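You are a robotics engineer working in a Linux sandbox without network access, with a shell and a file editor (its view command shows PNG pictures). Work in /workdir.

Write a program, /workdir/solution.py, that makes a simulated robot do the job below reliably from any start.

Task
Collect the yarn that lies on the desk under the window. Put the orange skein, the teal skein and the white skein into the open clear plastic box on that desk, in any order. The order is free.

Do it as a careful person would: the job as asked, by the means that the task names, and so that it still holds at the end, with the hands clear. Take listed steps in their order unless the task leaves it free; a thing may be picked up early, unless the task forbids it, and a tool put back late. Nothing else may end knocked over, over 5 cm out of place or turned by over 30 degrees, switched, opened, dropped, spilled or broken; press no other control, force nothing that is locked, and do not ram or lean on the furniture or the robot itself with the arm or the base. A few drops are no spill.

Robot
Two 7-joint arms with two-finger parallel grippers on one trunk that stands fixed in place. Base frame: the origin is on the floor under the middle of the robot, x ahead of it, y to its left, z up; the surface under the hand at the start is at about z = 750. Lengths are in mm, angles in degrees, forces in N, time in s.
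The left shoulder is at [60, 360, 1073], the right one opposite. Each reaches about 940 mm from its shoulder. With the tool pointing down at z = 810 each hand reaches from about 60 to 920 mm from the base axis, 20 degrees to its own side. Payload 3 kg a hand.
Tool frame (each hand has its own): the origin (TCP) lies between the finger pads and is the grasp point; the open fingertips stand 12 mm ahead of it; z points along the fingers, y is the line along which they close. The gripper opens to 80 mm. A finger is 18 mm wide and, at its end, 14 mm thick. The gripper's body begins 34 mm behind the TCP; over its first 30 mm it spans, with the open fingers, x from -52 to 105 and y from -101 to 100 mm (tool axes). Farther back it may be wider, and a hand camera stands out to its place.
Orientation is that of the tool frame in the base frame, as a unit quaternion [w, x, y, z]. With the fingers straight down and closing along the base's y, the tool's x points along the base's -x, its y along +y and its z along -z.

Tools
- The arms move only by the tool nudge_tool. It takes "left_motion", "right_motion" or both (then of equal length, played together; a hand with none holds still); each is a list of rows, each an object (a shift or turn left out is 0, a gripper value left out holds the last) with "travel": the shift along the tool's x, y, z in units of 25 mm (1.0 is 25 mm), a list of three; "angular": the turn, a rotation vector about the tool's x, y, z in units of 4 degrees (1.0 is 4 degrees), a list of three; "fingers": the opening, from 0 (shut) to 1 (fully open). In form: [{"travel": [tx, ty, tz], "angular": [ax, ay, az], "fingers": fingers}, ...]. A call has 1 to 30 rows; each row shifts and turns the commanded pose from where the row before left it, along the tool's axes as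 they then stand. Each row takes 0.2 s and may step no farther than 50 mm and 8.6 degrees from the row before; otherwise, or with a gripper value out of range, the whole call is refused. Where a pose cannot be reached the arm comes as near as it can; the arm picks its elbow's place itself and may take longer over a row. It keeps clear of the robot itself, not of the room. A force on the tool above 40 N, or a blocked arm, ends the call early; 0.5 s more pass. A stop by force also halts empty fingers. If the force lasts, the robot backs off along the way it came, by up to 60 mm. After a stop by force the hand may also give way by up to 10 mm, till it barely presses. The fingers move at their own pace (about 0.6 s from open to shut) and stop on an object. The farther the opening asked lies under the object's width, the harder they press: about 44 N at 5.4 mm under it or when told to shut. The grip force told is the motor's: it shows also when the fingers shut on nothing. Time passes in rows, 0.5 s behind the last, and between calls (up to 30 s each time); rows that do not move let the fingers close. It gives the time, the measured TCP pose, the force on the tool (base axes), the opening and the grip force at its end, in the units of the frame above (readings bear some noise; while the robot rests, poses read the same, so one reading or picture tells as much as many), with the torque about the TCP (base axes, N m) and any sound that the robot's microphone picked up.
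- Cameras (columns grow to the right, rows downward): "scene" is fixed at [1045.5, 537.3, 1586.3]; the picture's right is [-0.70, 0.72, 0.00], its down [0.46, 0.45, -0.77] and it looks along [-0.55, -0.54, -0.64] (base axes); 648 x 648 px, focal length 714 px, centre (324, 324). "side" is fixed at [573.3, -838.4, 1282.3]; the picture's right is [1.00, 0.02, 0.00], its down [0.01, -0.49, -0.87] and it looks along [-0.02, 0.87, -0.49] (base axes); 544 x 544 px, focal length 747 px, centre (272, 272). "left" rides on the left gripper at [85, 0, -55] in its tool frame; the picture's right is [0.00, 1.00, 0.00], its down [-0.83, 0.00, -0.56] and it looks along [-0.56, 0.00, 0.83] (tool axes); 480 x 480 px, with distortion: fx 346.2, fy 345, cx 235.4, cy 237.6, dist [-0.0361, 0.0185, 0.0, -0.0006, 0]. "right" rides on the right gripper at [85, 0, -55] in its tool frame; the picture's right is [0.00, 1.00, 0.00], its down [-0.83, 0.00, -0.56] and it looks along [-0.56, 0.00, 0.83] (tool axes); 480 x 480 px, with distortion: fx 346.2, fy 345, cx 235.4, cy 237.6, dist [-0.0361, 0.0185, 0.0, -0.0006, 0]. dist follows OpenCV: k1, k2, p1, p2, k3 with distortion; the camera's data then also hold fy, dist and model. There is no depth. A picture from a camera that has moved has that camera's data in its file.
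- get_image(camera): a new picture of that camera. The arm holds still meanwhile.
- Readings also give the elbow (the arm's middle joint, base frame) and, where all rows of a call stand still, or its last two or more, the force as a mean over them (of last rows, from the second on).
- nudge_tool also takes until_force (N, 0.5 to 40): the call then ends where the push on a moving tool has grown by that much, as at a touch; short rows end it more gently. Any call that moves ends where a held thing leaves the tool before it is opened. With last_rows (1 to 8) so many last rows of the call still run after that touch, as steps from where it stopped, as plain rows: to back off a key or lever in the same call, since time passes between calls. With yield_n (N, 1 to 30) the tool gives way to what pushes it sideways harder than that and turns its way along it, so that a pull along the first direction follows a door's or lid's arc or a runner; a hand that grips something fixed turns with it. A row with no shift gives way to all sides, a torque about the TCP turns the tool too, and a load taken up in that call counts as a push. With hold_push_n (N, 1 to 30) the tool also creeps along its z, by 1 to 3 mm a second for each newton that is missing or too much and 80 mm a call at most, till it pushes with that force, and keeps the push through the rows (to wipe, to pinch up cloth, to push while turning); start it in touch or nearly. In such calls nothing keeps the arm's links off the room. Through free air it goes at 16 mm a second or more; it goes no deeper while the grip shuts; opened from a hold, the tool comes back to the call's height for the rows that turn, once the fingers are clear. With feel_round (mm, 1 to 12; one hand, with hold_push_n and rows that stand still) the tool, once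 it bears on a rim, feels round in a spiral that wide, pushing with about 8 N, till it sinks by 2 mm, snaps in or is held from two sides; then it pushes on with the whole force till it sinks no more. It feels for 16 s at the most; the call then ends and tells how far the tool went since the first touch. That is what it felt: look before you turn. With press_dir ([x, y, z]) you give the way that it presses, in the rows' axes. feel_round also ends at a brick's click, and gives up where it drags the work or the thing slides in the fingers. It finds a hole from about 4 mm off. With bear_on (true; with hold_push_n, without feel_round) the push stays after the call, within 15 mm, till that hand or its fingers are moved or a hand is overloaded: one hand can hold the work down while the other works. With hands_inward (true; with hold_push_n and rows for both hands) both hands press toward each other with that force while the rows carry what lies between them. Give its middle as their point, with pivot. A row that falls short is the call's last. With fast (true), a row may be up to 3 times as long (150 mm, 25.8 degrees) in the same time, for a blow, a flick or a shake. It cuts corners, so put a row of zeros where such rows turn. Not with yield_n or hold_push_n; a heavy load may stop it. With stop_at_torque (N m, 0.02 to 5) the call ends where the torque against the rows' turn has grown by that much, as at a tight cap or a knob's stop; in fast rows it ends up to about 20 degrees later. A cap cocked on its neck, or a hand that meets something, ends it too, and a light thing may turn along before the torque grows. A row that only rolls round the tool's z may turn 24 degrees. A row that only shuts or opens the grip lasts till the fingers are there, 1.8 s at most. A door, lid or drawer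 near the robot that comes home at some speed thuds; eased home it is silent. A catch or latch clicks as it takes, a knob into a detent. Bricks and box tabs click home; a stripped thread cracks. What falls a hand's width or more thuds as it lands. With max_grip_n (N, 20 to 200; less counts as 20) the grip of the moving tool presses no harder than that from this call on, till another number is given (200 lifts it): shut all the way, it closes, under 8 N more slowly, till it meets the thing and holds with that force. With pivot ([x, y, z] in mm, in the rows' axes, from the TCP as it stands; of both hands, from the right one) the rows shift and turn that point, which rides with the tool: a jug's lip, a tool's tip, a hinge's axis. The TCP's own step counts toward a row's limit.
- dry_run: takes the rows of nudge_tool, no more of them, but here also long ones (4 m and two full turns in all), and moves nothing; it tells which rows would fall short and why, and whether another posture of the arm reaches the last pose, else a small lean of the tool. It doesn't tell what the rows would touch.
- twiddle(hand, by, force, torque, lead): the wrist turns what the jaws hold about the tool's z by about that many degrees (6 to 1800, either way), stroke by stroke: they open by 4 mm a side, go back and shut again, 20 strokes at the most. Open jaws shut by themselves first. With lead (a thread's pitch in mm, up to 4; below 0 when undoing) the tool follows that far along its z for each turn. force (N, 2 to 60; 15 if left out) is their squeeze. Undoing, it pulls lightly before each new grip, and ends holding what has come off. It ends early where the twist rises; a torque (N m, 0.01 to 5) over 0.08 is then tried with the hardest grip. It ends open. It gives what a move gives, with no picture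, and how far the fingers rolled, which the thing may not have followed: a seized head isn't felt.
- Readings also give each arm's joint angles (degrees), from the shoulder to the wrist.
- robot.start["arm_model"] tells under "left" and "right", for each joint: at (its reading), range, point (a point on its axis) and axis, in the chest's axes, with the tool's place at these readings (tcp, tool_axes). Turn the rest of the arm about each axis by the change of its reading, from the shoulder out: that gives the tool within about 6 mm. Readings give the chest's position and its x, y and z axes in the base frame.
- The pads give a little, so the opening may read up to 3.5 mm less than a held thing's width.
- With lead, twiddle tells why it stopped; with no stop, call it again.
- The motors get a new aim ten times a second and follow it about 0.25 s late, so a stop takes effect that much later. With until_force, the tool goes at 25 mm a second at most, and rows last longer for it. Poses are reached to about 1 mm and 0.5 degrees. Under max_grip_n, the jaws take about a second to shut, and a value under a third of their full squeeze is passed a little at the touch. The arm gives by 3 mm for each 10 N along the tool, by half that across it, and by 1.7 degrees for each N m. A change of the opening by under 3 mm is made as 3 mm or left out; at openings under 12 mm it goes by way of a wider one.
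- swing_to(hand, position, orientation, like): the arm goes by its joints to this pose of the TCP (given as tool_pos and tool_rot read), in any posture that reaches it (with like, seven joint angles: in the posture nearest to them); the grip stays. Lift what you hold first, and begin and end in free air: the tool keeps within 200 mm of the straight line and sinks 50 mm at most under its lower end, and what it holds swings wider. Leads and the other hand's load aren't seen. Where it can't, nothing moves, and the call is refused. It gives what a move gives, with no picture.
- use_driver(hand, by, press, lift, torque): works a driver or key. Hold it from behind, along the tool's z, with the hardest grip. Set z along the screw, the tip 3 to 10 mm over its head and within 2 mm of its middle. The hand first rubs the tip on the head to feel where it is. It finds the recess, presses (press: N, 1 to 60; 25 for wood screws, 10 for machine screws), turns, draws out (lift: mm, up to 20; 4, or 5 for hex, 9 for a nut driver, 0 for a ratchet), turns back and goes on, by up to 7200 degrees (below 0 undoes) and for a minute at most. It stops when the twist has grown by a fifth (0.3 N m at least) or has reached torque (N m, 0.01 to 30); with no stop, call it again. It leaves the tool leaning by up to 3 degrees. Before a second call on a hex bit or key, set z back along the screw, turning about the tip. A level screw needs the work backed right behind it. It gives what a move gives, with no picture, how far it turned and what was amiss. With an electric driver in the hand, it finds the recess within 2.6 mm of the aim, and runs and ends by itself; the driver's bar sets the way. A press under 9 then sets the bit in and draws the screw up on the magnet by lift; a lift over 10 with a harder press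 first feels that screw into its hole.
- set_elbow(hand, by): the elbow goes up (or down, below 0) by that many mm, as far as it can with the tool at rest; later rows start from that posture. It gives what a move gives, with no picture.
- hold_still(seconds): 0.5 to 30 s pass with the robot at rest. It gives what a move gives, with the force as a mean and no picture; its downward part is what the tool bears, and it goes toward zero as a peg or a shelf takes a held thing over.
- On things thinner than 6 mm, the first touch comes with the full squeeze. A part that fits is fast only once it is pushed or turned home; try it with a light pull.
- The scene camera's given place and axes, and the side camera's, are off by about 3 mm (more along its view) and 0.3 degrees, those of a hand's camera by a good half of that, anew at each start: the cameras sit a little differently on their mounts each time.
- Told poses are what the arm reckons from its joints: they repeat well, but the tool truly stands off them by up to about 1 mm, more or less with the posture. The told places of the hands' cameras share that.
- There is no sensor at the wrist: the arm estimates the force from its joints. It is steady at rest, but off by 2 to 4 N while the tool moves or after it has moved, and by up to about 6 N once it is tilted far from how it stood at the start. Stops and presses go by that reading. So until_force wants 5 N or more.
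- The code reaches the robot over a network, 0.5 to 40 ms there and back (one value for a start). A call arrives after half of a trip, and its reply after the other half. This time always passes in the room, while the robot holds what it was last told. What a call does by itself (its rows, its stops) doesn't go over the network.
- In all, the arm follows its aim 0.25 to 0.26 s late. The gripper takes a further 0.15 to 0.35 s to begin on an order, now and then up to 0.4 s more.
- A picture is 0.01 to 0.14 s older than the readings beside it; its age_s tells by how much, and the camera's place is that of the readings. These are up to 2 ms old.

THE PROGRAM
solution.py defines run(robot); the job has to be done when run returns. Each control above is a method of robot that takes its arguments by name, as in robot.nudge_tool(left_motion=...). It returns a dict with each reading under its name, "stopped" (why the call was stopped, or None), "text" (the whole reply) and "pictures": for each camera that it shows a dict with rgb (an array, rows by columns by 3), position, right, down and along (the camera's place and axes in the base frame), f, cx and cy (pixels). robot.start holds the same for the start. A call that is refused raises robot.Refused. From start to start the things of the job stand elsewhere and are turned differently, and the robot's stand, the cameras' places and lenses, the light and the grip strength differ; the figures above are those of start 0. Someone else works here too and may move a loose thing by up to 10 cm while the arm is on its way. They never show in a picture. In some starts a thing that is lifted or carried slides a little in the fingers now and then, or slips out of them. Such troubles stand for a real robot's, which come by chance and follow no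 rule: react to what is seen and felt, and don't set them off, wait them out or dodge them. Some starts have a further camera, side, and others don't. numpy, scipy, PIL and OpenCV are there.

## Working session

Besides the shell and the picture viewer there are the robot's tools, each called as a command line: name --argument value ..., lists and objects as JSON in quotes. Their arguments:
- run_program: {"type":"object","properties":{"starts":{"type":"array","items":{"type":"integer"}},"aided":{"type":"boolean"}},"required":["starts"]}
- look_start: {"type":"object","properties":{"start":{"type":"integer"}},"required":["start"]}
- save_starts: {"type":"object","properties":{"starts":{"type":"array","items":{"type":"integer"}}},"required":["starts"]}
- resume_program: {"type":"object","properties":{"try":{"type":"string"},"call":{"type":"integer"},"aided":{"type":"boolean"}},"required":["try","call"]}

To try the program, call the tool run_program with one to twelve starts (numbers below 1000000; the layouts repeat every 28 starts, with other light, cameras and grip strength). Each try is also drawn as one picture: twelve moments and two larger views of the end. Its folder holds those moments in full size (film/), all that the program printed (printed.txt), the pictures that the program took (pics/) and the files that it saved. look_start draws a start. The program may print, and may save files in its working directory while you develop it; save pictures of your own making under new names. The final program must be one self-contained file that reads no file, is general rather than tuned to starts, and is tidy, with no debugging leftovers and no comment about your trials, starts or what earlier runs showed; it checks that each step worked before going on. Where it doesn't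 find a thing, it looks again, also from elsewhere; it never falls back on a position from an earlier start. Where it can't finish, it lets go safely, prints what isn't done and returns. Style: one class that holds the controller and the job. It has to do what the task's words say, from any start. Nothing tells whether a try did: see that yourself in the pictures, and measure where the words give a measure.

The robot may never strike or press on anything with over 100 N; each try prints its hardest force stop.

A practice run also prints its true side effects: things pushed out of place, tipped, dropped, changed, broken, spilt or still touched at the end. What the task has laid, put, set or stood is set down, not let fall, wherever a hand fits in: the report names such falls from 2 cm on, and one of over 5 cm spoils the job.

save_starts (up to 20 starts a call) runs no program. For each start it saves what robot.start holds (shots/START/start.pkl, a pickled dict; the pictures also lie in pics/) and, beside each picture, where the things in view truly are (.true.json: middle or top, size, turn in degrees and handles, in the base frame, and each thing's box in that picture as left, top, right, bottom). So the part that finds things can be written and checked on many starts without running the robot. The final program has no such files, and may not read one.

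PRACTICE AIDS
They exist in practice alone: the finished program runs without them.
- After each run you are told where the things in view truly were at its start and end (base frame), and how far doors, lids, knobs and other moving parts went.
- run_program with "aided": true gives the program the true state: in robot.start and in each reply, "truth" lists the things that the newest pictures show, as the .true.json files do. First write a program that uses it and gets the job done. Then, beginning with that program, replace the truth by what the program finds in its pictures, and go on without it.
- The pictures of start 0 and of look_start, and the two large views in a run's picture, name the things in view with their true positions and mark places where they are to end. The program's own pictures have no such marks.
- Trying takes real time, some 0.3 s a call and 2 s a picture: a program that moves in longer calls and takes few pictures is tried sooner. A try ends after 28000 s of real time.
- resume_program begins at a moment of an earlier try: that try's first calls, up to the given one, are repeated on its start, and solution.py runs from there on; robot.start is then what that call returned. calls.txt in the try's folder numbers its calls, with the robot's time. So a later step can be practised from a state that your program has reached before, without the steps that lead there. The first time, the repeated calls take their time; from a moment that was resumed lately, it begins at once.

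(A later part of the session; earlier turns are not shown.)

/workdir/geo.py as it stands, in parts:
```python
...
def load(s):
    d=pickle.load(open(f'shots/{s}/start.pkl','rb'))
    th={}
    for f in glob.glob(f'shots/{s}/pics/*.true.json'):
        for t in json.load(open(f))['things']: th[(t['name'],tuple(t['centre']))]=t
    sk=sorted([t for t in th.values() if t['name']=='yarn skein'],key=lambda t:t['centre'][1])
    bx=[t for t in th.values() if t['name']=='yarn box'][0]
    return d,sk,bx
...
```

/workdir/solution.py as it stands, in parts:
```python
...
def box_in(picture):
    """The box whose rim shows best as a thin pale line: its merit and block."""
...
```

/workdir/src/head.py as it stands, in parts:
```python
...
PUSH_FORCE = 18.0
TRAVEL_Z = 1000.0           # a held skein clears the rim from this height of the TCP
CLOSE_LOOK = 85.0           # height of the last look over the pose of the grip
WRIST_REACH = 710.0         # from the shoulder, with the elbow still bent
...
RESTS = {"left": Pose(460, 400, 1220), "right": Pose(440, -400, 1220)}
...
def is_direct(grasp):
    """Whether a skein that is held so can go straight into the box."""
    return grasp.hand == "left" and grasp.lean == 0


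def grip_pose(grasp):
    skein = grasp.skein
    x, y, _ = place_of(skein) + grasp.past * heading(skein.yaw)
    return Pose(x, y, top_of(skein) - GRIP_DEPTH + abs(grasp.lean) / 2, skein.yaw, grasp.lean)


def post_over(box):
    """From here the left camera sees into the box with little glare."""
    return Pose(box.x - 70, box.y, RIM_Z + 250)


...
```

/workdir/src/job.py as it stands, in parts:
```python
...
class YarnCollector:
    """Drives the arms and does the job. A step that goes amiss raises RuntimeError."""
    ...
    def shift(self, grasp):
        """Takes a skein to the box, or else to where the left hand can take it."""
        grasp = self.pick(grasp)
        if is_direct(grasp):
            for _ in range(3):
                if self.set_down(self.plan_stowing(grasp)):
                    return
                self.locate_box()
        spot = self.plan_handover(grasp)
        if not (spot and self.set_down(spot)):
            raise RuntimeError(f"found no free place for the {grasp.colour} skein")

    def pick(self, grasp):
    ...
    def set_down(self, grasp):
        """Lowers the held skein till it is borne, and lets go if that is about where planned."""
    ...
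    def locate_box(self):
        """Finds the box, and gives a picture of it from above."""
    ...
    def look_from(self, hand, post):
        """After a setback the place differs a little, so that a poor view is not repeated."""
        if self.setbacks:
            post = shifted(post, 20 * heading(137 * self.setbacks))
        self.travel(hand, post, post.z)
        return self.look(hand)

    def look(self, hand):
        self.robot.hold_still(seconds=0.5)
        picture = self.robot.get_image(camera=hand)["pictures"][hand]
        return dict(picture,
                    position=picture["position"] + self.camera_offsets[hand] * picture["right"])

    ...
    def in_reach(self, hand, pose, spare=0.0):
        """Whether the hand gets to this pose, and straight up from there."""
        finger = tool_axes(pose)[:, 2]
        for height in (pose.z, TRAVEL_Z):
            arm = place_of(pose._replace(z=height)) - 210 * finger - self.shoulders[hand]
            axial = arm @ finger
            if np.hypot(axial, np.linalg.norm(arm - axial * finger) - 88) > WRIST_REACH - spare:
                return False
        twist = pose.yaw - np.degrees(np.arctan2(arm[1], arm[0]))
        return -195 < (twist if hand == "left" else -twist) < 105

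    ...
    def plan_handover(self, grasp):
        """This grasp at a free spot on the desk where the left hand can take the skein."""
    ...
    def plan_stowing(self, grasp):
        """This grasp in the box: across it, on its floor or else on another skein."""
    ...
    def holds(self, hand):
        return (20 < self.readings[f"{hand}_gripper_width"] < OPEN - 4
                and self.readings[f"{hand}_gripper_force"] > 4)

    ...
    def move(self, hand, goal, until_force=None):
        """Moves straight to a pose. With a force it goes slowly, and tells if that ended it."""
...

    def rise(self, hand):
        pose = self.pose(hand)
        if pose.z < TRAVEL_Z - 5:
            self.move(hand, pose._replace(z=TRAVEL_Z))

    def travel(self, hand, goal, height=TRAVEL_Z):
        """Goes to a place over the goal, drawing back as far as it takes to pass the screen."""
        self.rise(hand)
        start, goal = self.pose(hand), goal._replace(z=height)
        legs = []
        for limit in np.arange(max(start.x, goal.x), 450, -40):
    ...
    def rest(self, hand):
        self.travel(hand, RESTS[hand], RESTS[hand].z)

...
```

```bash
cd /workdir && for s in 9 14; do echo == $s; grep -n -B8 -A3 "free_hands/rise" runs/015_start$s/log.txt | cut -c1-220 | head -30; grep ">> shift\|>> push" runs/015_start$s/log.txt | cut -c1-150; done; cat src/vision.py
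```

```text
== 9
78-66 pic left shift/pick/aim/look cpu=14.9
79->> aim (left,orange,B(679.0,42.8,788,-31.5),40,0)
80-67 t=131.7 shift/pick/move left [714, 23, 1001] F=[1, -2, 0] w=80.0/0.1 
81-68 t=138.3 shift/pick/lower/move left [713, 23, 895] F=[0, -2, 0] w=80.0/0.1 
82-69 t=139.6 shift/pick/lower/move left [713, 23, 881] F=[1, -1, 0] w=80.0/0.1 
83-      T [('box', [670, 290, 830], 0, 0), ('ske', [685, 33, 788], -31, 0), ('ske', [687, 394, 791], 0, 0), ('ske', [805, -268, 787], 1, 0)]
84-      T [('box', [670, 290, 830], 0, 0), ('ske', [687, 394, 791], 0, 0), ('ske', [732, -27, 787], -32, 0), ('ske', [805, -268, 787], 1, 0)]
85-71 pic left shift/pick/aim/look cpu=15.0
86:73 t=143.8 free_hands/rise/move left [713, 23, 999] F=[0, -1, -1] w=80.0/0.0 
87-74 t=145.5 survey/look_from/travel/move right [455, -256, 1220] F=[1, -1, 0] w=80.0/0.0 
88-76 pic right survey/look_from/look cpu=15.1
89-77 t=149.7 survey/look_from/travel/move left [465, 104, 1219] F=[2, -2, 0] w=80.0/0.1 
>> shift ((left,teal,B(637.3,-89.0,788,6.0),0,0))
>> push ((left,teal,(688.0,259.0,802.0,0.0,0.0),(688.0,321.7,802.0,0.0,0.0),22))
>> shift ((left,orange,B(677.0,44.0,788,-31.5),40,0))
>> shift ((left,orange,B(732.3,-26.8,788,-31.8),0,0))
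>> push ((left,orange,(688.5,321.3,802.0,0.0,0.0),(688.5,257.0,802.0,0.0,0.0),22))
>> shift ((right,white,B(809.5,-271.5,788,1.5),0,0))
>> shift ((left,white,B(664.5,-126.8,788,-0.3),0,0))
== 14
18-17 pic left shift/pick/aim/look cpu=5.3
19->> aim (left,orange,B(665.5,-41.0,788,11.0),0,0)
20-18 t=23.8 shift/pick/move left [666, -41, 1000] F=[1, -1, 1] w=80.0/0.0 
21-19 t=30.4 shift/pick/lower/move left [666, -41, 898] F=[0, 1, 3] w=80.0/0.1 
22-      T [('box', [646, 233, 830], -170, 0), ('ske', [634, -316, 787], 165, 0), ('ske', [635, -177, 787], 4, 0), ('ske', [706, -53, 787], -168, 0)]
23-20 t=31.7 shift/pick/lower/move left [666, -40, 884] F=[1, 0, 2] w=80.0/0.1 
24-      T [('box', [646, 233, 830], -170, 0), ('ske', [634, -316, 787], 165, 0), ('ske', [635, -177, 787], 4, 0), ('ske', [758, -71, 787], -169, 0)]
25-22 pic left shift/pick/aim/look cpu=5.3
26:24 t=35.8 free_hands/rise/move left [666, -41, 1000] F=[1, -1, -1] w=80.0/0.0 
27-25 t=37.6 survey/look_from/travel/move right [456, -256, 1221] F=[1, 0, -1] w=80.0/0.0 
28-27 pic right survey/look_from/look cpu=5.4
29-28 t=41.5 survey/look_from/travel/move left [466, 104, 1220] F=[2, 0, -1] w=80.0/0.1 
>> shift ((left,orange,B(666.0,-42.5,788,11.0),0,0))
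>> shift ((left,teal,B(637.0,-174.5,788,3.8),-15,0))
>> push ((left,teal,(674.1,208.5,802.0,9.8,0.0),(663.5,269.7,802.0,9.8,0.0),22))
>> shift ((right,orange,B(753.5,-70.5,788,11.8),0,0))
>> shift ((left,orange,B(632.5,-73.5,788,0.3),0,0))
>> push ((left,orange,(649.5,267.2,802.0,9.9,0.0),(660.7,203.1,802.0,9.9,0.0),22))
>> shift ((right,white,B(636.3,-314.0,788,165.5),40,0))
>> shift ((left,white,B(627.2,-145.5,788,-0.7),0,0))
# ---------------------------------------------------------------------------- seeing

def project(picture, points):
    """Pixels (column, row) of points in a hand camera's picture."""
    axes = np.column_stack([picture["right"], picture["down"], picture["along"]])
    x, y, depth = np.moveaxis((points - picture["position"]) @ axes, -1, 0)
    x, y = np.array([x, y]) / np.where(depth > 10, depth, np.nan)
    k1, k2, p1, p2, k3 = picture["dist"]
    r2 = x * x + y * y
    gain = 1 + r2 * (k1 + r2 * (k2 + r2 * k3))
    x, y = (x * gain + 2 * p1 * x * y + p2 * (r2 + 2 * x * x),
            y * gain + 2 * p2 * x * y + p1 * (r2 + 2 * y * y))
    return np.stack([picture["f"] * x + picture["cx"], picture["fy"] * y + picture["cy"]], -1)


def sample(image, pixels):
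    """Values of an image at these pixels; nan outside of it."""
    if image.ndim == 3:
        return np.array([sample(image[..., k], pixels) for k in range(image.shape[2])])
    where = np.moveaxis(np.nan_to_num(pixels[..., ::-1], nan=-9.0), -1, 0)
    return ndimage.map_coordinates(image, where, order=1, cval=np.nan)


def seen_mean(values, least=0.5):
    """Mean over the last axis of what is in view; it fades where under this share is."""
    count = np.isfinite(values).sum(axis=-1)
    return np.nansum(values, axis=-1) / np.maximum(count, least * values.shape[-1])


def level_grid(z, spacing):
    """Points at this height over all of the desk, by x and y."""
    return np.stack(np.meshgrid(np.arange(380.0, 1000.0, spacing), np.arange(-760.0, 760.0, spacing),
                                [z], indexing="ij"), -1)[:, :, 0]


def climb(score, start, step, reach=2):
    """The best of a small grid of (x, y, z, yaw) around a start; a step of 0 fixes a value."""
    ticks = [size * np.arange(-reach, reach + 1) if size else [0] for size in step]
    trials = np.add(start, list(itertools.product(*ticks)))
    return trials[np.argmax(score(trials))]


def blurred(image, sigma):
    return cv2.GaussianBlur(image, (0, 0), sigma)


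def camera_offset(picture):
    """How far a hand camera truly sits toward its right, told by the open fingers' symmetry."""
    down, right = np.tanh(np.array(np.gradient(blurred(picture["rgb"].mean(axis=2), 1.0))) / 8)
    outward, row = np.meshgrid(np.arange(120, 205), np.arange(335, 425))

    def symmetry(shift):
        pixels = np.array([np.dstack([picture["cx"] + shift + side * outward, row])
                           for side in (1, -1)])
        return (sample(down, pixels).prod(axis=0) - sample(right, pixels).prod(axis=0)).sum()

    return -max(np.arange(-20, 20, 0.25), key=symmetry) * FINGER_DEPTH / picture["f"]


def view_of(picture):
    """A picture with the maps that skeins are found in."""
    rgb = blurred(picture["rgb"].astype(np.float32), 1.0)
    low, high = rgb.min(axis=2), rgb.max(axis=2) + 1
    pale = np.clip((low / high - 0.55) / 0.2, 0, 1) * np.clip((low - 70) / 50, 0, 1)
    down, right = np.gradient(cv2.cvtColor(rgb / 255, cv2.COLOR_RGB2Lab), axis=(0, 1))
    edges = np.dstack([(a * b).sum(axis=2) for a, b in ((right, right), (right, down), (down, down))])
    pixels_per_mm = 0.87 * picture["f"] / (picture["position"][2] - DESK_Z - 40)
    return View(picture, rgb, pale, edges, blurred(edges, 3.5 * pixels_per_mm), pixels_per_mm)


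def on_edge(edges, pixels, onward, faint):
    """From 0 to 1: do edges run along these short lines? Those under `faint` count little."""
    xx, xy, yy = sample(edges, pixels)
    u, v = np.moveaxis(onward - pixels, -1, 0)
    across = ((xx - yy) * (v * v - u * u) - 4 * xy * u * v) / (u * u + v * v + 1e-9)
    return np.clip(across / (xx + yy + faint), 0, 1)


def skein_pixels(view, poses, along, around=None, side=1):
    """Pixels of points on skeins with poses (x, y, z, yaw); nan where they face away.

    A point lies `along` the axis and `around` it from the side that faces the camera; with no
    `around` it lies on the outline, on the given side.
    """
    poses = poses[:, None]
    yaw = np.radians(poses[..., 3:])
    axis = np.concatenate([np.cos(yaw), np.sin(yaw), 0 * yaw], axis=-1)
    eye = (view.picture["position"] - poses[..., :3]) / SKEIN_SQUASH
    eye_along = (eye * axis).sum(axis=-1)
    facing = eye - eye_along[..., None] * axis
    distance = np.linalg.norm(facing, axis=-1)
    facing /= distance[..., None]
    radius, ahead, behind = (np.interp(np.abs(along + d), *SKEIN_PROFILE) for d in (0, 4, -4))
    horizon = (radius - (ahead - behind) / 8 * (along - eye_along)) / distance
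    if around is None:
        around = side * np.arccos(np.where(np.abs(horizon) < 1, horizon, np.nan))
    else:
        around = np.where(np.cos(np.radians(around)) > horizon, np.radians(around), np.nan)
    out = np.cos(around)[..., None] * facing + np.sin(around)[..., None] * np.cross(axis, facing)
    offset = along[:, None] * axis + radius[:, None] * out
    return project(view.picture, poses[..., :3] + offset * SKEIN_SQUASH)


def patch(along, around):
    return [values.ravel().astype(float) for values in np.meshgrid(along, around)]


BAND = patch((-16, 0, 16), (-45, -15, 15, 45))
BAND_EDGES = patch((-BAND_HALF, BAND_HALF), range(-65, 66, 10))
ENDS = patch((-58, -48, -37, 37, 48, 58), (-40, -15, 15, 40))
OUTLINE = patch(np.linspace(-78, 78, 27), (-1, 1))


def likeness(view, poses):
    """From 0 to 1: is there a smooth pale band between two ends with twisted ribs?"""
    along, around = ENDS
    ribs = on_edge(view.grain, skein_pixels(view, poses, along, around),
                   skein_pixels(view, poses, along + 1, around + RIB_TWIST), faint=0.15)
    ribs = np.sqrt(seen_mean(ribs[:, along < 0]) * seen_mean(ribs[:, along > 0]))
    return ribs * seen_mean(sample(view.pale, skein_pixels(view, poses, *BAND)))


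def sharpness(view, edges, poses, faint):
    """From 0 to 1: do the outlines of a skein and of its band lie on edges in the picture?"""
    along, side = OUTLINE
    outline = on_edge(edges, skein_pixels(view, poses, along, side=side),
                      skein_pixels(view, poses, along + 1, side=side), faint)
    along, around = BAND_EDGES
    band = on_edge(edges, skein_pixels(view, poses, along, around),
                   skein_pixels(view, poses, along, around + 1), faint)
    return seen_mean(np.hstack([outline, band]), least=0.75)


def fit_skein(view, pose):
    """The skein nearest to a rough pose (x, y, z, yaw): its merit, colour and block."""
    eye, height = view.picture["position"], pose[2]

    def resized(poses):
        """A change of z slides the skein along the line of sight, so only its size changes."""
        level = np.column_stack([poses[:, :2], np.full(len(poses), height)])
        share = (poses[:, 2:3] - eye[2]) / (height - eye[2])
        return np.column_stack([eye + share * (level - eye), poses[:, 3]])

    for step, rise, reach in ((4.0, 0, 3), (2.0, 3.0, 2), (1.0, 2.0, 1), (0.5, 1.0, 1), (0.3, 0, 2)):
        edges = blurred(view.edges, 0.5 * step * view.pixels_per_mm)
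        pose = climb(lambda poses: sharpness(view, edges, resized(poses), faint=30),
                     pose, (step, step, rise, step), reach)
    best = resized(pose[None])
    band, ends = (1 + seen_mean(sample(view.rgb, skein_pixels(view, best, *part))[:, 0], least=0.1)
                  for part in (BAND, ENDS))
    red, green, _ = ends / band
    colour = "teal" if red < 0.85 * green else "orange" if red > 1.12 * green else "white"
    merit = np.sqrt(likeness(view, best)[0]) * sharpness(view, edges, best, faint=2)[0]
    return merit, colour, Block(pose[0], pose[1], height, pose[3], *SKEIN_SIZE)


def skeins_in(picture, box):
    """What looks like a skein in a picture, on the desk, in the box or on another skein."""
    view = view_of(picture)
    for z in DESK_Z + SKEIN_SIZE[2] * np.array([0.5, 1.5]):
        places = level_grid(z, 8.0).reshape(-1, 3)
        if box:
            inside = (np.abs(local(places, box)[:, :2]) < np.array(box[4:6]) / 2).all(axis=1)
            places[inside, 2] += BOX_WALL
        poses = np.column_stack([places, np.zeros(len(places))])
        front = skein_pixels(view, poses, np.zeros(1), np.zeros(1))
        poses = poses[sample(view.pale, front)[:, 0] > 0.5]
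        poses = np.vstack([poses + [0, 0, 0, yaw] for yaw in range(0, 180, 15)])
        scores = likeness(view, poses)
        poses, scores = poses[scores > 0.2], scores[scores > 0.2]
        scores = np.sqrt(scores) * sharpness(view, view.grain, poses, faint=3)
        for _ in range(6):
            if not scores.any():
                break
            best = poses[scores.argmax()]
            yield fit_skein(view, best)
            scores[np.linalg.norm(poses[:, :2] - best[:2], axis=1) < 35] = 0


def best_skeins(found):
    """The likeliest skein of each colour, no two of them in one place."""
    skeins = {}
    for merit, colour, skein in sorted(found, reverse=True):
        if merit >= SKEIN_MERIT and colour not in skeins and all(
                np.linalg.norm(place_of(skein) - place_of(other)) > 55 for other in skeins.values()):
            skeins[colour] = skein
    return skeins


def laid_out(poses, along, across):
    """Points of a level pattern, for each of the poses (x, y, z, yaw)."""
    x, y, z, yaw = poses.T[..., None]
    cos, sin = np.cos(np.radians(yaw)), np.sin(np.radians(yaw))
    return np.stack([x + cos * along - sin * across, y + sin * along + cos * across,
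                     z + 0 * along], -1)


def rim_points(poses, out):
    """Points round the rims of boxes, so far outside the rim's pale line."""
    run, one = np.linspace(-0.85, 0.85, 20), np.ones(20)
    square = np.hstack([[run, one], [run, -one], [one, run], [-one, run]])
    return laid_out(poses, *square * (np.array(BOX_SIZE[:2])[:, None] / 2 + RIM_LINE[0] + out))


def box_in(picture):
    """The box whose rim shows best as a thin pale line: its merit and block."""
    blue = np.sqrt(blurred(picture["rgb"][..., 2].astype(np.float32), 0.8))

    def crest(poses):
        inner, middle, outer = (sample(blue, project(picture, rim_points(poses, out)))
                                for out in (-7, 0, 7))
        return seen_mean(np.tanh(middle - inner) + np.tanh(middle - outer), least=0.8) / 2

    spacing, half = 3.0, 72
    grid = level_grid(RIM_Z + RIM_LINE[1], spacing)
    plan = np.nan_to_num(sample(blue, project(picture, grid)), nan=0).astype(np.float32)
    lines = blurred(np.tanh(cv2.morphologyEx(plan, cv2.MORPH_TOPHAT, np.ones((5, 5))) / 1.5), 1.0)
    guesses = []
    for yaw in range(0, 180, 2):
        cells = np.rint(rim_points(np.array([[0, 0, 0, yaw]]), 0)[0, :, :2] / spacing).astype(int)
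        rim = np.zeros((2 * half + 1,) * 2, np.float32)
        rim[tuple(cells.T + half)] = 1
        scores = cv2.filter2D(lines, -1, rim, borderType=cv2.BORDER_CONSTANT)
        guesses.append((scores.max(), *grid.reshape(-1, 3)[scores.argmax()], yaw))
    fits = []
    for _, *pose in sorted(guesses, reverse=True)[:8]:
        for step in (2.0, 0.7, 0.3):
            pose = climb(crest, pose, (step, step, 0, step / 3))
        x, y, _, yaw = pose
        fits.append((crest(pose[None])[0], Block(x, y, RIM_Z - BOX_SIZE[2] / 2, yaw, *BOX_SIZE)))
    return max(fits)


def screen_in(pictures):
    """The room that the computer's screen takes, found by its dark lower edge; or None."""
    darks = [np.clip((85 - blurred(picture["rgb"].max(axis=2).astype(np.float32), 1.5)) / 35, 0, 1)
             for picture in pictures]
    half = SCREEN_WIDTH / 2
    run, ends = np.linspace(-half + 8, half - 8, 16), np.array([-1, 1, -1, 1])
    inside = np.r_[run, ends * (half - 8)], np.r_[np.full(16, -8), -8, -8, -16, -16]
    outside = np.r_[run, ends * (half + 16)], np.r_[np.full(16, 8), -8, -8, 0, 0]

    def edge(poses):
        return seen_mean(np.hstack([sample(dark, project(picture, laid_out(poses, *inside)))
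                                    - sample(dark, project(picture, laid_out(poses, *outside)))
                                    for picture, dark in zip(pictures, darks)]))

    pose = climb(edge, (920, 80, SCREEN_Z[0], 90), (9, 20, 0, 2.5), reach=12)
    for step in (4.0, 1.5):
        pose = climb(edge, pose, (step, 2 * step, 0, step / 4))
    if edge(pose[None])[0] < 0.25:
        return None
    screen = Block(*pose[:2], np.mean(SCREEN_Z), pose[3], SCREEN_WIDTH + 30, 100, np.ptp(SCREEN_Z))
    return shifted(screen, -35 * heading(screen.yaw + 90))


def binders_in(picture):
    """The stack of binders, found by its purple cover; or None."""
    grid = level_grid(BINDERS_TOP - 15, 3.0)
    red, green, blue = sample(picture["rgb"].astype(np.float32), project(picture, grid))
    purple = ((blue > 1.4 * green + 15) & (blue > 0.95 * red)).astype(np.uint8)
    patches, _ = ndimage.label(cv2.morphologyEx(purple, cv2.MORPH_CLOSE, np.ones((9, 9))))
    sizes = np.bincount(patches.ravel())[1:]
    if not np.any(sizes > 200):
        return None
    cover = grid[patches == 1 + sizes.argmax()][:, :2].astype(np.float32)
    middle, (length, width), yaw = cv2.minAreaRect(cover)
    return Block(*middle, (DESK_Z + BINDERS_TOP) / 2, yaw, length + 8, width + 8,
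                 BINDERS_TOP - DESK_Z)
```

```bash
cd /workdir && cat src/debug.py mk.sh mock.py data.py; ls runs
```

```text
# ---- development harness
import pickle, time as _time
class Logged:
    def __init__(s,robot):
        s.r=robot; s.start=robot.start; s.Refused=robot.Refused; s.n=0; s.log=open('log.txt','w'); s.pics=[]; s.lastT=None; s.job=None
    def truth(s,t):
        t=t.get('truth'); return t['things'] if isinstance(t,dict) else t
    def note(s,txt): s.log.write(txt+'\n'); s.log.flush()
    def __getattr__(s,name):
        def call(**k):
            import sys
            f=sys._getframe(1); chain=[]
            while f and f.f_code.co_name!='run':
                if f.f_code.co_name not in ('nudge','<listcomp>','next_step','g'): chain.append(f.f_code.co_name)
                f=f.f_back
            t=getattr(s.r,name)(**k); s.n+=1
            tr=s.truth(t)
            if name=='nudge_tool':
                h='left' if 'left_motion' in k else 'right'
                s.note(f"{s.n} t={t['time']} {'/'.join(chain[::-1])} {h} {np.round(t[h+'_tool_pos']).astype(int).tolist()} F={np.round(t[h+'_wrist_force']).astype(int).tolist()} w={t[h+'_gripper_width']}/{t[h+'_gripper_force']} {(t['stopped'] or '')[:110]}")
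            if tr:
                T=sorted((a['name'][5:8],[int(v) for v in a['centre']],int(a['yaw']),a['tilt']) for a in tr if a['name'].startswith('yarn'))
                if T!=s.lastT: s.note(f"      T {T}")
                s.lastT=T
            if name=='get_image':
                p=t['pictures'][k['camera']]
                s.note(f"{s.n} pic {k['camera']} {'/'.join(chain[::-1])} cpu={_time.process_time():.1f}")
                if tr:
                    p['truth']=tr
                    s.pics.append(dict(n=s.n,cam=k['camera'],chain=chain[::-1],truth=tr))
                    pickle.dump(s.pics,open('truth.pkl','wb'))
            return t
        return call
def _fmt(v):
    if isinstance(v,dict): return '{'+', '.join(f'{k}:{_fmt(x)}' for k,x in v.items())+'}'
    if isinstance(v,Block): return f'B({v.x:.1f},{v.y:.1f},{v.z:.0f},{v.yaw:.1f})'
    if isinstance(v,(tuple,list)): return '('+','.join(_fmt(x) for x in v)+')'
    if isinstance(v,(float,np.floating)): return f'{v:.1f}'
    return str(v)
def run(robot):
    L=Logged(robot)
    def spy(name):
        f=getattr(YarnCollector,name)
        def g(self,*a,**k):
            if name in ('shift','push','set_down'): L.note(f'>> {name} {_fmt(a)}')
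            r=f(self,*a,**k)
            if name=='survey': L.note(f'>> survey box {_fmt(self.box)} {_fmt(self.skeins)} fix {_fmt(self.fixtures)}')
            elif name=='aim': L.note(f'>> {name} {_fmt(r)}')
            return r
        setattr(YarnCollector,name,g)
    for n in ('shift','push','set_down','survey','aim'): spy(n)
    G=globals()
    def spyf(name):
        f=G[name]
        def g(*a):
            r=f(*a)
            if name=='best_skeins': L.note('   cand '+' '.join(f'{m:.2f}{c[0]}({s.x:.0f},{s.y:.0f},{s.z:.0f})' for m,c,s in sorted(a[0],reverse=True)[:9]))
            else: L.note(f'   box {r[0]:.2f} {_fmt(r[1])}')
            return r
        G[name]=g
    spyf('best_skeins'); spyf('box_in')
    J=YarnCollector(L); J.run()
    if 'EXTRA' in globals(): EXTRA(J)
#!/bin/sh
cd /workdir
if [ "$1" = final ]; then cat src/head.py src/vision.py src/job.py > solution.py; else cat src/head.py src/vision.py src/job.py src/debug.py > solution.py; fi
python -c "import solution" && wc -l solution.py
"""kinematic mock to exercise the planner offline"""
import sys,copy,pickle,json,glob,time,io,contextlib,numpy as np
from scipy.spatial.transform import Rotation as Rot
from geo import load
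def build():
    ns={}; exec(''.join(open('src/'+f).read() for f in ('head.py','vtruth.py','job.py')),ns); return ns
class Mock:
    class Refused(Exception): pass
    def __init__(s,n,ns,jit=None):
        d,sk,bx=load(n); s.ns=ns; s.start=d; s.st=dict(d); s.sk=copy.deepcopy(sk); s.bx=bx; s.held={}; s.calls=0
        s.mon=[t for f in glob.glob(f'shots/{n}/pics/*.true.json') for t in json.load(open(f))['things'] if t['name']=='webcam shutter'][:1]
        s.ev=[]
    def blk(s,t): return s.ns['Block'](*t['centre'],t['yaw'],*t['size'])
    def hold_still(s,seconds): return s.st
    def get_image(s,camera): return {'pictures':{camera:{'truth':copy.deepcopy(s.sk+[s.bx]+s.mon)}}}
    def nudge_tool(s,**k):
        h='left' if 'left_motion' in k else 'right'; st=s.st=dict(s.st); st['stopped']=None; s.calls+=1
        p=np.array(st[h+'_tool_pos'],float); R=Rot.from_quat(np.roll(st[h+'_tool_rot'],-1)).as_matrix()
        assert 1<=len(k[h+'_motion'])<=30
        for r in k[h+'_motion']:
            d=R@np.array(r.get('travel',[0,0,0]))*25; a=np.array(r.get('angular',[0,0,0]))*4
            assert np.linalg.norm(d)<=50 and np.linalg.norm(a)<=8.6
            R2=R@Rot.from_rotvec(a,degrees=True).as_matrix(); t=s.held.get(h)
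            if t:
                c=p+d+R2@R.T@(np.array(t['centre'])-p)
                floor=791 if s.ns['lies_in'](s.blk(t)._replace(z=800),s.blk(s.bx)) else 787
                for o in s.sk:
                    if o is not t and s.ns['clearance'](s.ns['block_points'](s.blk(t)._replace(z=787)),[s.blk(o)])<0: floor=max(floor,o['centre'][2]+75)
                if c[2]<floor-1 and d[2]<-1: st['stopped']='touch'; t['centre'][2]=floor; break
                t['centre']=c.tolist(); Q=R2@R.T; t['yaw']+=np.degrees(np.arctan2(Q[1,0],Q[0,0]))
            elif st[h+"_gripper_width"]<30 and p[2]<840 and abs(d[2])<.5 and 'until_force' in k:
                o=min(s.sk,key=lambda o:s.ns['clearance'](p[None],[s.blk(o)])); 
                if np.linalg.norm(d[:2])>1: o['centre']=(np.array(o['centre'])+d*[1,1,0]*.99).tolist()
            p=p+d; R=R2
            if 'fingers' in r:
                w=r['fingers']*80; st[h+'_gripper_force']=0
                if 5<w<30:
                    o=min(s.sk,key=lambda o:s.ns['clearance'](p[None],[s.blk(o)])); u=R[:,1]; o['centre']=(np.array(o['centre'])+u*np.sign(u@(o['centre']-p))*(w/2-3)).tolist()
                if w>70 and t: del s.held[h]
                for o in s.sk:
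                    if w<1 and np.linalg.norm(o['centre']-p)<48: s.held[h]=o; w=42; st[h+'_gripper_force']=25
                st[h+'_gripper_width']=w
        st[h+'_tool_pos']=p.tolist(); st[h+'_tool_rot']=np.roll(Rot.from_matrix(R).as_quat(),1).tolist()
        return st
def one(n,seed=None):
    ns=build(); m=Mock(n,ns); Y=ns['YarnCollector']; ev=[]
    if seed is not None:
        rng=np.random.default_rng(seed); fix=ns['find_fixtures']([{'truth':m.mon}])
        while 1:
            t=m.sk[rng.integers(3)]; a=rng.uniform(0,360); b=ns['shifted'](m.blk(t),rng.uniform(50,100)*ns['heading'](a))
            if 570<b.x<830 and ns['clearance'](ns['block_points'](b),[m.blk(o) for o in m.sk+[m.bx] if o is not t]+[f._replace(width=120) for f in fix])>8: t['centre']=list(b[:3]); break
    for name in ('shift','push'):
        def spy(f,name):
            def g(self,*a):
                ev.append(f"{a[1].hand[0].upper()}{a[0][0]}{'/p%d'%a[1].past if a[1].past else ''}{'/l%d'%a[1].lean if a[1].lean else ''}{'/flip' if abs(a[1].skein.yaw)>100 else ''}" if name=='shift' else ('.' if a[0].opening else f"PUSH({a[0].hand[0]},lean{a[0].start.lean:.0f},{ns['apart'](a[0].start,a[0].end):.0f})"))
                return f(self,*a)
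            return g
        setattr(Y,name,spy(getattr(Y,name),name))
    lay=[(int(t['centre'][0]),int(t['centre'][1]),int(t['yaw'])) for t in m.sk+[m.bx]]
    t0=time.time(); o=io.StringIO()
    with contextlib.redirect_stdout(o): Y(m).run()
    ok=o.getvalue().startswith('All')
    return ok,f"{n} {seed} {' '.join(ev)} {time.time()-t0:.0f}s {'' if ok else o.getvalue()[-200:]+str(lay)} {'STACK' if max(t['centre'][2] for t in m.sk)>830 else ''}"
if __name__=='__main__':
    from multiprocessing import Pool
    jobs=[(n,None) for n in range(28)] if len(sys.argv)<2 else [(n%28,n) for n in range(int(sys.argv[1]),int(sys.argv[2]))]
    for ok,txt in Pool(2).starmap(one,jobs):
        if len(sys.argv)<2 or not ok or 'PUSH' in txt or '/l' in txt: print(txt)
import glob,pickle,json,os,cv2,numpy as np
def readpic(f):
    p=json.load(open(f[:-4]+'.json'))
    for k in ('position','right','down','along','dist'): p[k]=np.array(p[k],float)
    p['rgb']=cv2.imread(f)[:,:,::-1].copy(); p['file']=f; return p
def runpics(pattern):
    out=[]
    for t in sorted(glob.glob(pattern+'/truth.pkl')):
        d=os.path.dirname(t)
        fs=[f for f in sorted(glob.glob(d+'/pics/*.png')) if '/000_' not in f]; es=pickle.load(open(t,'rb'))
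        if len(fs)!=len(es): print('mismatch',d,len(fs),len(es))
        for e,f in zip(es,fs):
            if f.endswith(e['cam']+'.png'):
                p=readpic(f); p['truth']=e['truth']; p['chain']=e['chain']; p['cam']=e['cam']; out.append(p)
    return out
def startpics(ns):
    out=[]
    for n in ns:
        d=pickle.load(open(f'shots/{n}/start.pkl','rb')); th={}
        for f in glob.glob(f'shots/{n}/pics/*.true.json'):
            for t in json.load(open(f))['things']: th[(t['name'],tuple(t['centre']))]=t
        for c in ('left','right'):
            p=dict(d['pictures'][c]); p['truth']=list(th.values()); p['file']=f'shots/{n}/pics/000_{c}.png'; p['cam']=c; p['chain']=['start']; out.append(p)
    return out
def things(p,n): return [t for t in p['truth'] if t['name']==n]
003_start20
004_start20
005_start20
006_start12
007_start20
008_start0
009_start10
009_start14
009_start17
009_start18
009_start2
009_start5
010_start12
010_start20
011_start0
011_start12
011_start20
012_start12
013_start12
014_start12
015_start12
015_start14
015_start6
015_start9
```

```bash
cd /workdir && for s in 9 12 14; do echo == $s; grep -A16 ">> shift" runs/015_start$s/log.txt | grep -A1 ">> shift\|pick/rise" | grep -v "^--\|approach" | cut -c1-200; done; grep -A22 "shift ((right,white" runs/015_start14/log.txt | tail -12 | cut -c1-220; python - <<'E'
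import json,glob
print(json.load(open(glob.glob('/workdir/shots/0/pics/*scene.true.json')[0]))['things'][:3])
E
```

```text
== 9
>> shift ((left,teal,B(637.3,-89.0,788,6.0),0,0))
26 t=43.1 shift/pick/rise/move left [637, -89, 999] F=[1, -1, -2] w=39.8/32.2 
      T [('box', [670, 290, 830], 0, 0), ('ske', [636, -88, 987], 7, 0), ('ske', [677, 44, 787], -32, 0), ('ske', [805, -268, 787], 1, 0)]
>> shift ((left,orange,B(677.0,44.0,788,-31.5),40,0))
>> shift ((left,orange,B(732.3,-26.8,788,-31.8),0,0))
95 t=186.6 shift/pick/rise/move left [734, -27, 999] F=[2, -3, -3] w=39.9/31.9 
      T [('box', [670, 290, 830], 0, 0), ('ske', [687, 394, 791], 0, 0), ('ske', [733, -26, 986], -32, 0), ('ske', [805, -268, 787], 1, 0)]
>> shift ((right,white,B(809.5,-271.5,788,1.5),0,0))
144 t=294.8 shift/pick/rise/move right [806, -268, 1000] F=[1, 0, -2] w=40.0/30.5 
      T [('box', [670, 290, 830], 0, 0), ('ske', [686, 185, 791], 0, 0), ('ske', [687, 394, 791], 0, 0), ('ske', [805, -268, 989], 2, 0)]
>> shift ((left,white,B(664.5,-126.8,788,-0.3),0,0))
172 t=358.7 shift/pick/rise/move left [664, -125, 999] F=[-2, 0, -3] w=40.0/30.5 
      T [('box', [670, 290, 830], 0, 0), ('ske', [662, -124, 988], 0, 1), ('ske', [686, 185, 791], 0, 0), ('ske', [687, 394, 791], 0, 0)]
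== 12
>> shift ((left,teal,B(724.0,-30.5,788,-63.8),0,0))
26 t=43.6 shift/pick/rise/move left [723, -31, 1000] F=[-2, -1, -3] w=42.3/18.0 
      T [('box', [670, 340, 830], 0, 0), ('ske', [594, 128, 787], 5, 0), ('ske', [648, -223, 787], -177, 0), ('ske', [721, -30, 978], -64, 1)]
>> shift ((right,white,B(648.8,-201.0,788,4.3),0,0))
94 t=195.0 shift/pick/rise/move right [650, -194, 999] F=[0, -1, -1] w=41.6/20.5 
      T [('box', [670, 340, 830], 0, 0), ('ske', [594, 128, 787], 5, 0), ('ske', [647, -195, 986], -175, 0), ('ske', [688, 445, 791], 0, 0)]
>> shift ((left,white,B(640.2,-127.0,788,0.0),0,0))
122 t=257.7 shift/pick/rise/move left [639, -125, 1000] F=[-1, 0, -2] w=42.0/18.4 
      T [('box', [670, 340, 830], 0, 0), ('ske', [594, 128, 787], 5, 0), ('ske', [637, -125, 989], -179, 0), ('ske', [688, 445, 791], 0, 0)]
>> shift ((left,orange,B(602.0,62.7,788,4.7),0,0))
189 t=408.2 shift/pick/rise/move left [601, 63, 1000] F=[0, 0, -1] w=42.0/18.2 
      T [('box', [670, 340, 830], 0, 0), ('ske', [600, 64, 988], 4, 1), ('ske', [686, 235, 791], 180, 0), ('ske', [688, 445, 791], 0, 0)]
== 14
>> shift ((left,orange,B(666.0,-42.5,788,11.0),0,0))
>> shift ((left,teal,B(637.0,-174.5,788,3.8),-15,0))
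47 t=77.9 shift/pick/rise/move left [616, -178, 999] F=[0, 1, -1] w=41.9/25.1 
      T [('box', [646, 233, 830], -170, 0), ('ske', [634, -316, 787], 165, 0), ('ske', [635, -176, 989], 4, 0), ('ske', [758, -71, 787], -169, 0)]
>> shift ((right,orange,B(753.5,-70.5,788,11.8),0,0))
>> shift ((left,orange,B(632.5,-73.5,788,0.3),0,0))
126 t=250.3 shift/pick/rise/move left [626, -76, 998] F=[-1, 2, -1] w=41.9/25.9 
      T [('box', [646, 233, 830], -170, 0), ('ske', [630, -76, 985], 180, 0), ('ske', [634, -316, 787], 165, 0), ('ske', [657, 342, 791], 9, 0)]
>> shift ((right,white,B(636.3,-314.0,788,165.5),40,0))
174 t=358.2 shift/pick/rise/move right [591, -310, 998] F=[-1, 0, -2] w=41.9/25.7 
      T [('box', [646, 233, 830], -170, 0), ('ske', [636, -322, 988], 165, 0), ('ske', [657, 342, 791], 9, 0), ('ske', [678, 132, 791], -170, 0)]
>> shift ((left,white,B(627.2,-145.5,788,-0.7),0,0))
202 t=425.6 shift/pick/rise/move left [622, -147, 999] F=[0, 1, -3] w=41.7/25.4 
      T [('box', [646, 233, 830], -170, 0), ('ske', [626, -147, 988], -1, 0), ('ske', [657, 342, 791], 9, 0), ('ske', [678, 132, 791], -170, 0)]
172 t=354.1 shift/pick/lower/move right [592, -310, 797] F=[0, 0, -1] w=79.6/0.1 
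      T [('box', [646, 233, 830], -170, 0), ('ske', [634, -317, 787], 166, 0), ('ske', [657, 342, 791], 9, 0), ('ske', [678, 132, 791], -170, 0)]
173 t=356.0 shift/pick right [592, -309, 798] F=[-3, 0, 8] w=43.8/23.4 
      T [('box', [646, 233, 830], -170, 0), ('ske', [637, -321, 788], 165, 0), ('ske', [657, 342, 791], 9, 0), ('ske', [678, 132, 791], -170, 0)]
174 t=358.2 shift/pick/rise/move right [591, -310, 998] F=[-1, 0, -2] w=41.9/25.7 
      T [('box', [646, 233, 830], -170, 0), ('ske', [636, -322, 988], 165, 0), ('ske', [657, 342, 791], 9, 0), ('ske', [678, 132, 791], -170, 0)]
>> set_down ((right,white,B(632.4,-150.0,788,0.0),40,0))
175 t=364.2 shift/set_down/travel/move right [672, -150, 1001] F=[-2, -1, -3] w=41.9/25.5 
      T [('box', [646, 233, 830], -170, 0), ('ske', [625, -150, 990], 0, 0), ('ske', [657, 342, 791], 9, 0), ('ske', [678, 132, 791], -170, 0)]
176 t=370.7 shift/set_down/lower/move right [672, -149, 896] F=[1, -2, 0] w=41.9/25.7 
      T [('box', [646, 233, 830], -170, 0), ('ske', [626, -149, 885], 0, 0), ('ske', [657, 342, 791], 9, 0), ('ske', [678, 132, 791], -170, 0)]
177 t=377.3 shift/set_down/lower/move right [672, -149, 798] F=[0, 0, 0] w=41.9/25.1 stopped in row 30 (right hand): the force on the tool changed by as much as was asked; the commanded pose now 
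[{'name': 'yarn skein', 'centre': [643.0, -322.0, 787.0], 'size': [160.0, 72.0, 75.0], 'yaw': -180.0, 'tilt': 0, 'foot_top_z': [750.0, 825.0], 'box': [73, 321, 165, 389]}, {'name': 'yarn box', 'centre': [634.0, 250.0, 830.0], 'size': [248.0, 298.0, 160.0], 'yaw': -176.0, 'tilt': 0, 'foot_top_z': [750.0, 910.0], 'box': [218, 386, 573, 648]}, {'name': 'yarn skein', 'centre': [755.0, -29.0, 787.0], 'size': [160.0, 72.0, 75.0], 'yaw': -85.0, 'tilt': 0, 'foot_top_z': [750.0, 825.0], 'box': [124, 452, 222, 540]}]
```

```bash
cd /workdir && python - <<'E'
import re
h=open('src/head.py').read()
h=h.replace('''TRAVEL_Z = 1000.0           # a held skein clears the rim from this height of the TCP
''','''TRAVEL_Z = 1000.0           # of the TCP, for an empty hand
CARRY_Z = 1065.0            # even a skein that has slid and hangs askew clears the rim
''')
h=h.replace('''    return grasp.hand == "left" and grasp.lean == 0
''','''    return grasp.hand == "left" and grasp.lean == 0 and grasp.past <= 20
''')
open('src/head.py','w').write(h)
j=open('src/job.py').read()
j=j.replace('''        for height in (pose.z, TRAVEL_Z):''','''        for height in (pose.z, CARRY_Z):''')
j=j.replace('''    def rise(self, hand):
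        pose = self.pose(hand)
        if pose.z < TRAVEL_Z - 5:
            self.move(hand, pose._replace(z=TRAVEL_Z))

    def travel(self, hand, goal, height=TRAVEL_Z):
        """Goes to a place over the goal, drawing back as far as it takes to pass the screen."""
        self.rise(hand)
        start, goal = self.pose(hand), goal._replace(z=height)
''','''    def safe_height(self, hand):
        return CARRY_Z if self.holds(hand) else TRAVEL_Z

    def rise(self, hand):
        pose, height = self.pose(hand), self.safe_height(hand)
        if pose.z < height - 5:
            self.move(hand, pose._replace(z=height))

    def travel(self, hand, goal):
        """Goes to the goal or to a safe height over it, drawing back to pass the screen."""
        self.rise(hand)
        start, goal = self.pose(hand), goal._replace(z=max(goal.z, self.safe_height(hand)))
''')
j=j.replace("self.travel(hand, RESTS[hand], RESTS[hand].z)","self.travel(hand, RESTS[hand])")
j=j.replace("self.travel(hand, post, post.z)","self.travel(hand, post)")
j=j.replace('''        if is_direct(grasp):
            for _ in range(3):
                if self.set_down(self.plan_stowing(grasp)):
                    return
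                self.locate_box()
        spot = self.plan_handover(grasp)
        if not (spot and self.set_down(spot)):
            raise RuntimeError(f"found no free place for the {grasp.colour} skein")
''','''        spot = self.plan_stowing(grasp) if is_direct(grasp) else self.plan_handover(grasp)
        if not (spot and self.set_down(spot)):
            raise RuntimeError(f"found no free place for the {grasp.colour} skein")
''')
open('src/job.py','w').write(j)
E
cat > src/extra.py <<'E'

_sd=YarnCollector.set_down
def _set_down(self,grasp):
    if is_direct(grasp):
        box_in(self.look_from('left',post_over(self.box)))
        self.travel('left',grip_pose(grasp))
        box_in(self.look('left'))
    return _sd(self,grasp)
YarnCollector.set_down=_set_down
E
./mk.sh && cat src/extra.py >> solution.py
```

```text
963 solution.py
```

run_program --starts '[6,10]' --aided true

```text
start 6: the program ran to its end; ended at 531 s after 255 calls; force stops 0; side effects: none; picture: runs/016_start6/film.png
truly, at the start (base frame, mm): yarn skein middle [700.0, -250.0, 787.0], turned 0.0 degrees; yarn box middle [642.0, 299.0, 830.0], turned -91.0 degrees; yarn skein middle [632.0, 36.0, 787.0], turned -30.0 degrees; yarn skein middle [638.0, -142.0, 787.0], turned -180.0 degrees; webcam shutter middle [913.0, 77.0, 1173.0], slid to 0.0 (shut 0.0, open 22.0)
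truly, at the end (base frame, mm): yarn skein middle [643.0, 283.0, 791.0], turned -91.0 degrees; yarn box middle [642.0, 299.0, 830.0], turned -91.0 degrees; yarn skein middle [747.0, 282.0, 791.0], turned -91.0 degrees; yarn skein middle [535.0, 287.0, 791.0], turned 89.0 degrees
truly, parts that move: webcam shutter slides from 0 (shut) to 22 (open) mm: 0 at the start, 0 to 0 on the way, 0 at the end; sale computer power button slides from 0 (shut) to 2 (open) mm: -0 at the start, -0 to -0 on the way, -0 at the end; calculator plus key slides from 0 (shut) to 2 (open) mm: -0 at the start, -0 to -0 on the way, -0 at the end; calculator minus key slides from 0 (shut) to 2 (open) mm: -0 at the start, -0 to -0 on the way, -0 at the end; calculator times key slides from 0 (shut) to 2 (open) mm: -0 at the start, -0 to -0 on the way, -0 at the end; calculator equals key slides from 0 (shut) to 2 (open) mm: -0 at the start, -0 to -0 on the way, -0 at the end; calculator slash key slides from 0 (shut) to 2 (open) mm: -0 at the start, -0 to -0 on the way, -0 at the end; calculator three key slides from 0 (shut) to 2 (open) mm: -0 at the start, -0 to -0 on the way, -0 at the end
Looking again: the teal skein is not where it was
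Looking again: the fingers did not get down beside the white skein
Looking again: the fingers did not get down beside the white skein
All yarn is in the box.

start 10: the program ran to its end; ended at 397 s after 192 calls; force stops 0; side effects: none; picture: runs/016_start10/film.png
truly, at the start (base frame, mm): yarn skein middle [717.0, -216.0, 787.0], turned -174.0 degrees; yarn box middle [640.0, 313.0, 830.0], turned 12.0 degrees; yarn skein middle [695.0, 38.0, 787.0], turned -1.0 degrees; yarn skein middle [629.0, -85.0, 787.0], turned 158.0 degrees; webcam shutter middle [913.0, 78.0, 1173.0], slid to 0.0 (shut 0.0, open 22.0)
truly, at the end (base frame, mm): yarn skein middle [654.0, 320.0, 791.0], turned -169.0 degrees; yarn box middle [640.0, 313.0, 830.0], turned 12.0 degrees; yarn skein middle [635.0, 422.0, 791.0], turned 11.0 degrees; yarn skein middle [676.0, 216.0, 791.0], turned -169.0 degrees
truly, parts that move: webcam shutter slides from 0 (shut) to 22 (open) mm: 0 at the start, 0 to 0 on the way, 0 at the end; sale computer power button slides from 0 (shut) to 2 (open) mm: -0 at the start, -0 to -0 on the way, -0 at the end; calculator plus key slides from 0 (shut) to 2 (open) mm: -0 at the start, -0 to -0 on the way, -0 at the end; calculator minus key slides from 0 (shut) to 2 (open) mm: -0 at the start, -0 to -0 on the way, -0 at the end; calculator times key slides from 0 (shut) to 2 (open) mm: -0 at the start, -0 to -0 on the way, -0 at the end; calculator slash key slides from 0 (shut) to 2 (open) mm: -0 at the start, -0 to -0 on the way, -0 at the end; calculator equals key slides from 0 (shut) to 2 (open) mm: -0 at the start, -0 to -0 on the way, -0 at the end; calculator three key slides from 0 (shut) to 2 (open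) mm: -0 at the start, -0 to -0 on the way, -0 at the end
All yarn is in the box.
```

```bash
cd /workdir && grep -n "   box \|>> set_down\|>> shift\|>> push" runs/016_start6/log.txt | cut -c1-140; grep -n "stopped in" runs/016_start6/log.txt | cut -c1-150; grep "   box " runs/016_start10/log.txt | tr '\n' ' '; ls runs/016_start6/pics | head -70 | tr '\n' ' '
```

```text
8:   box 0.80 B(642.0,299.3,830,89.3)
11:   box 0.95 B(643.0,299.4,830,88.8)
15:>> shift ((left,teal,B(637.7,-138.5,788,0.5),0,0))
32:   box 0.84 B(641.0,299.7,830,89.1)
36:>> shift ((left,orange,B(632.3,36.5,788,-30.5),0,0))
52:>> set_down ((left,orange,B(675.8,285.2,792,-90.9),0,0))
56:   box 0.55 B(641.6,300.0,830,88.9)
61:   box 0.28 B(843.4,112.0,830,78.8)
77:   box 0.73 B(641.9,299.7,830,89.2)
81:>> push ((left,orange,(608.5,284.4,802.0,-90.8,0.0),(673.0,283.5,802.0,-90.8,0.0),22))
100:   box 0.84 B(641.6,299.7,830,89.1)
104:>> shift ((left,teal,B(680.5,-90.0,788,1.7),0,0))
121:>> set_down ((left,teal,B(606.4,286.3,792,-90.9),0,0))
126:   box 0.67 B(642.0,300.0,830,88.9)
131:   box 0.28 B(669.0,-17.4,830,80.9)
148:   box 0.85 B(641.0,299.4,830,89.2)
152:>> push ((left,teal,(673.5,284.6,802.0,-90.8,0.0),(607.8,285.5,802.0,-90.8,0.0),22))
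171:   box 0.83 B(641.7,299.7,830,89.2)
175:>> shift ((right,white,B(700.5,-250.5,788,-0.2),0,0))
197:   box 0.80 B(643.0,299.7,830,88.6)
201:>> shift ((right,white,B(700.3,-246.0,788,0.0),-15,0))
224:   box 0.90 B(642.7,299.3,830,89.2)
228:>> shift ((right,white,B(700.2,-246.0,788,0.3),20,0))
244:>> set_down ((right,white,B(633.0,-125.0,788,0.0),20,0))
262:   box 0.88 B(642.3,299.4,830,89.2)
266:>> shift ((left,white,B(628.5,-121.5,788,0.5),0,0))
282:>> set_down ((left,white,B(642.1,285.4,792,-90.8),0,0))
286:   box 0.57 B(650.0,299.7,830,89.7)
290:   box 0.32 B(642.1,206.4,830,87.9)
306:   box 0.90 B(642.6,299.3,830,89.2)
66:55 t=106.1 shift/_set_down/set_down/lower/move left [677, 283, 801] F=[-1, 2, 2] w=41.8/27.5 stopped in row 18 (left hand): the force on the tool c
136:110 t=228.9 shift/_set_down/set_down/lower/move left [606, 286, 832] F=[0, 1, 2] w=41.8/25.6 stopped in row 9 (left hand): the force on the tool c
138:111 t=230.0 shift/_set_down/set_down/lower/move left [606, 286, 832] F=[1, 1, 1] w=41.8/26.1 stopped in row 3 (left hand): the force on the tool c
186:154 t=319.1 shift/pick/lower/move right [702, -244, 833] F=[0, 1, 1] w=79.9/0.0 stopped in row 19 (right hand): the force on the tool changed by a
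188:155 t=320.0 shift/pick/lower/move right [702, -246, 832] F=[0, 2, -2] w=79.9/0.0 stopped in row 2 (right hand): the force on the tool changed by a
212:177 t=361.1 shift/pick/lower/move right [688, -244, 832] F=[-1, 1, 7] w=79.9/0.1 stopped in row 19 (right hand): the force on the tool changed by 
214:178 t=361.8 shift/pick/lower/move right [687, -244, 833] F=[0, 0, 1] w=79.9/0.0 stopped in row 1 (right hand): the force on the tool changed by as
251:206 t=428.8 shift/_set_down/set_down/lower/move right [653, -125, 800] F=[0, 2, 0] w=41.8/27.7 stopped in row 18 (right hand): the force on the to
295:240 t=505.3 shift/_set_down/set_down/lower/move left [643, 286, 802] F=[0, -1, 0] w=42.1/27.8 stopped in row 17 (left hand): the force on the tool
   box 0.81 B(636.6,315.6,830,11.7)    box 0.83 B(638.3,315.3,830,11.5)    box 0.67 B(639.6,315.7,830,11.7)    box 0.30 B(705.0,325.3,830,11.4)    box 0.81 B(638.0,315.3,830,11.5)    box 0.83 B(638.3,315.3,830,11.5)    box 0.70 B(638.0,315.7,830,11.5)    box 0.42 B(635.7,315.3,830,10.7)    box 0.82 B(638.3,315.6,830,11.5)    box 0.83 B(638.3,315.3,830,11.4)    box 0.82 B(638.3,315.6,830,11.5)    box 0.68 B(638.3,315.0,830,11.6)    box 0.28 B(700.3,326.9,830,13.4)    box 0.83 B(638.4,315.1,830,11.5) 000_left.json 000_left.png 000_right.json 000_right.png 000_scene.json 000_scene.png 000_side.json 000_side.png 004_right.json 004_right.png 008_left.json 008_left.png 011_left.json 011_left.png 015_left.json 015_left.png 020_left.json 020_left.png 027_left.json 027_left.png 033_right.json 033_right.png 037_left.json 037_left.png 040_left.json 040_left.png 045_left.json 045_left.png 051_left.json 051_left.png 060_left.json 060_left.png 064_left.json 064_left.png 077_right.json 077_right.png 080_left.json 080_left.png 084_left.json 084_left.png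 102_right.json 102_right.png 105_left.json 105_left.png 108_left.json 108_left.png 114_left.json 114_left.png 120_left.json 120_left.png 128_left.json 128_left.png 132_left.json 132_left.png 143_right.json 143_right.png 147_left.json 147_left.png 150_left.json 150_left.png 167_right.json 167_right.png 170_left.json 170_left.png 173_left.json 173_left.png 178_right.json 178_right.png 183_right.json 183_right.png 
```

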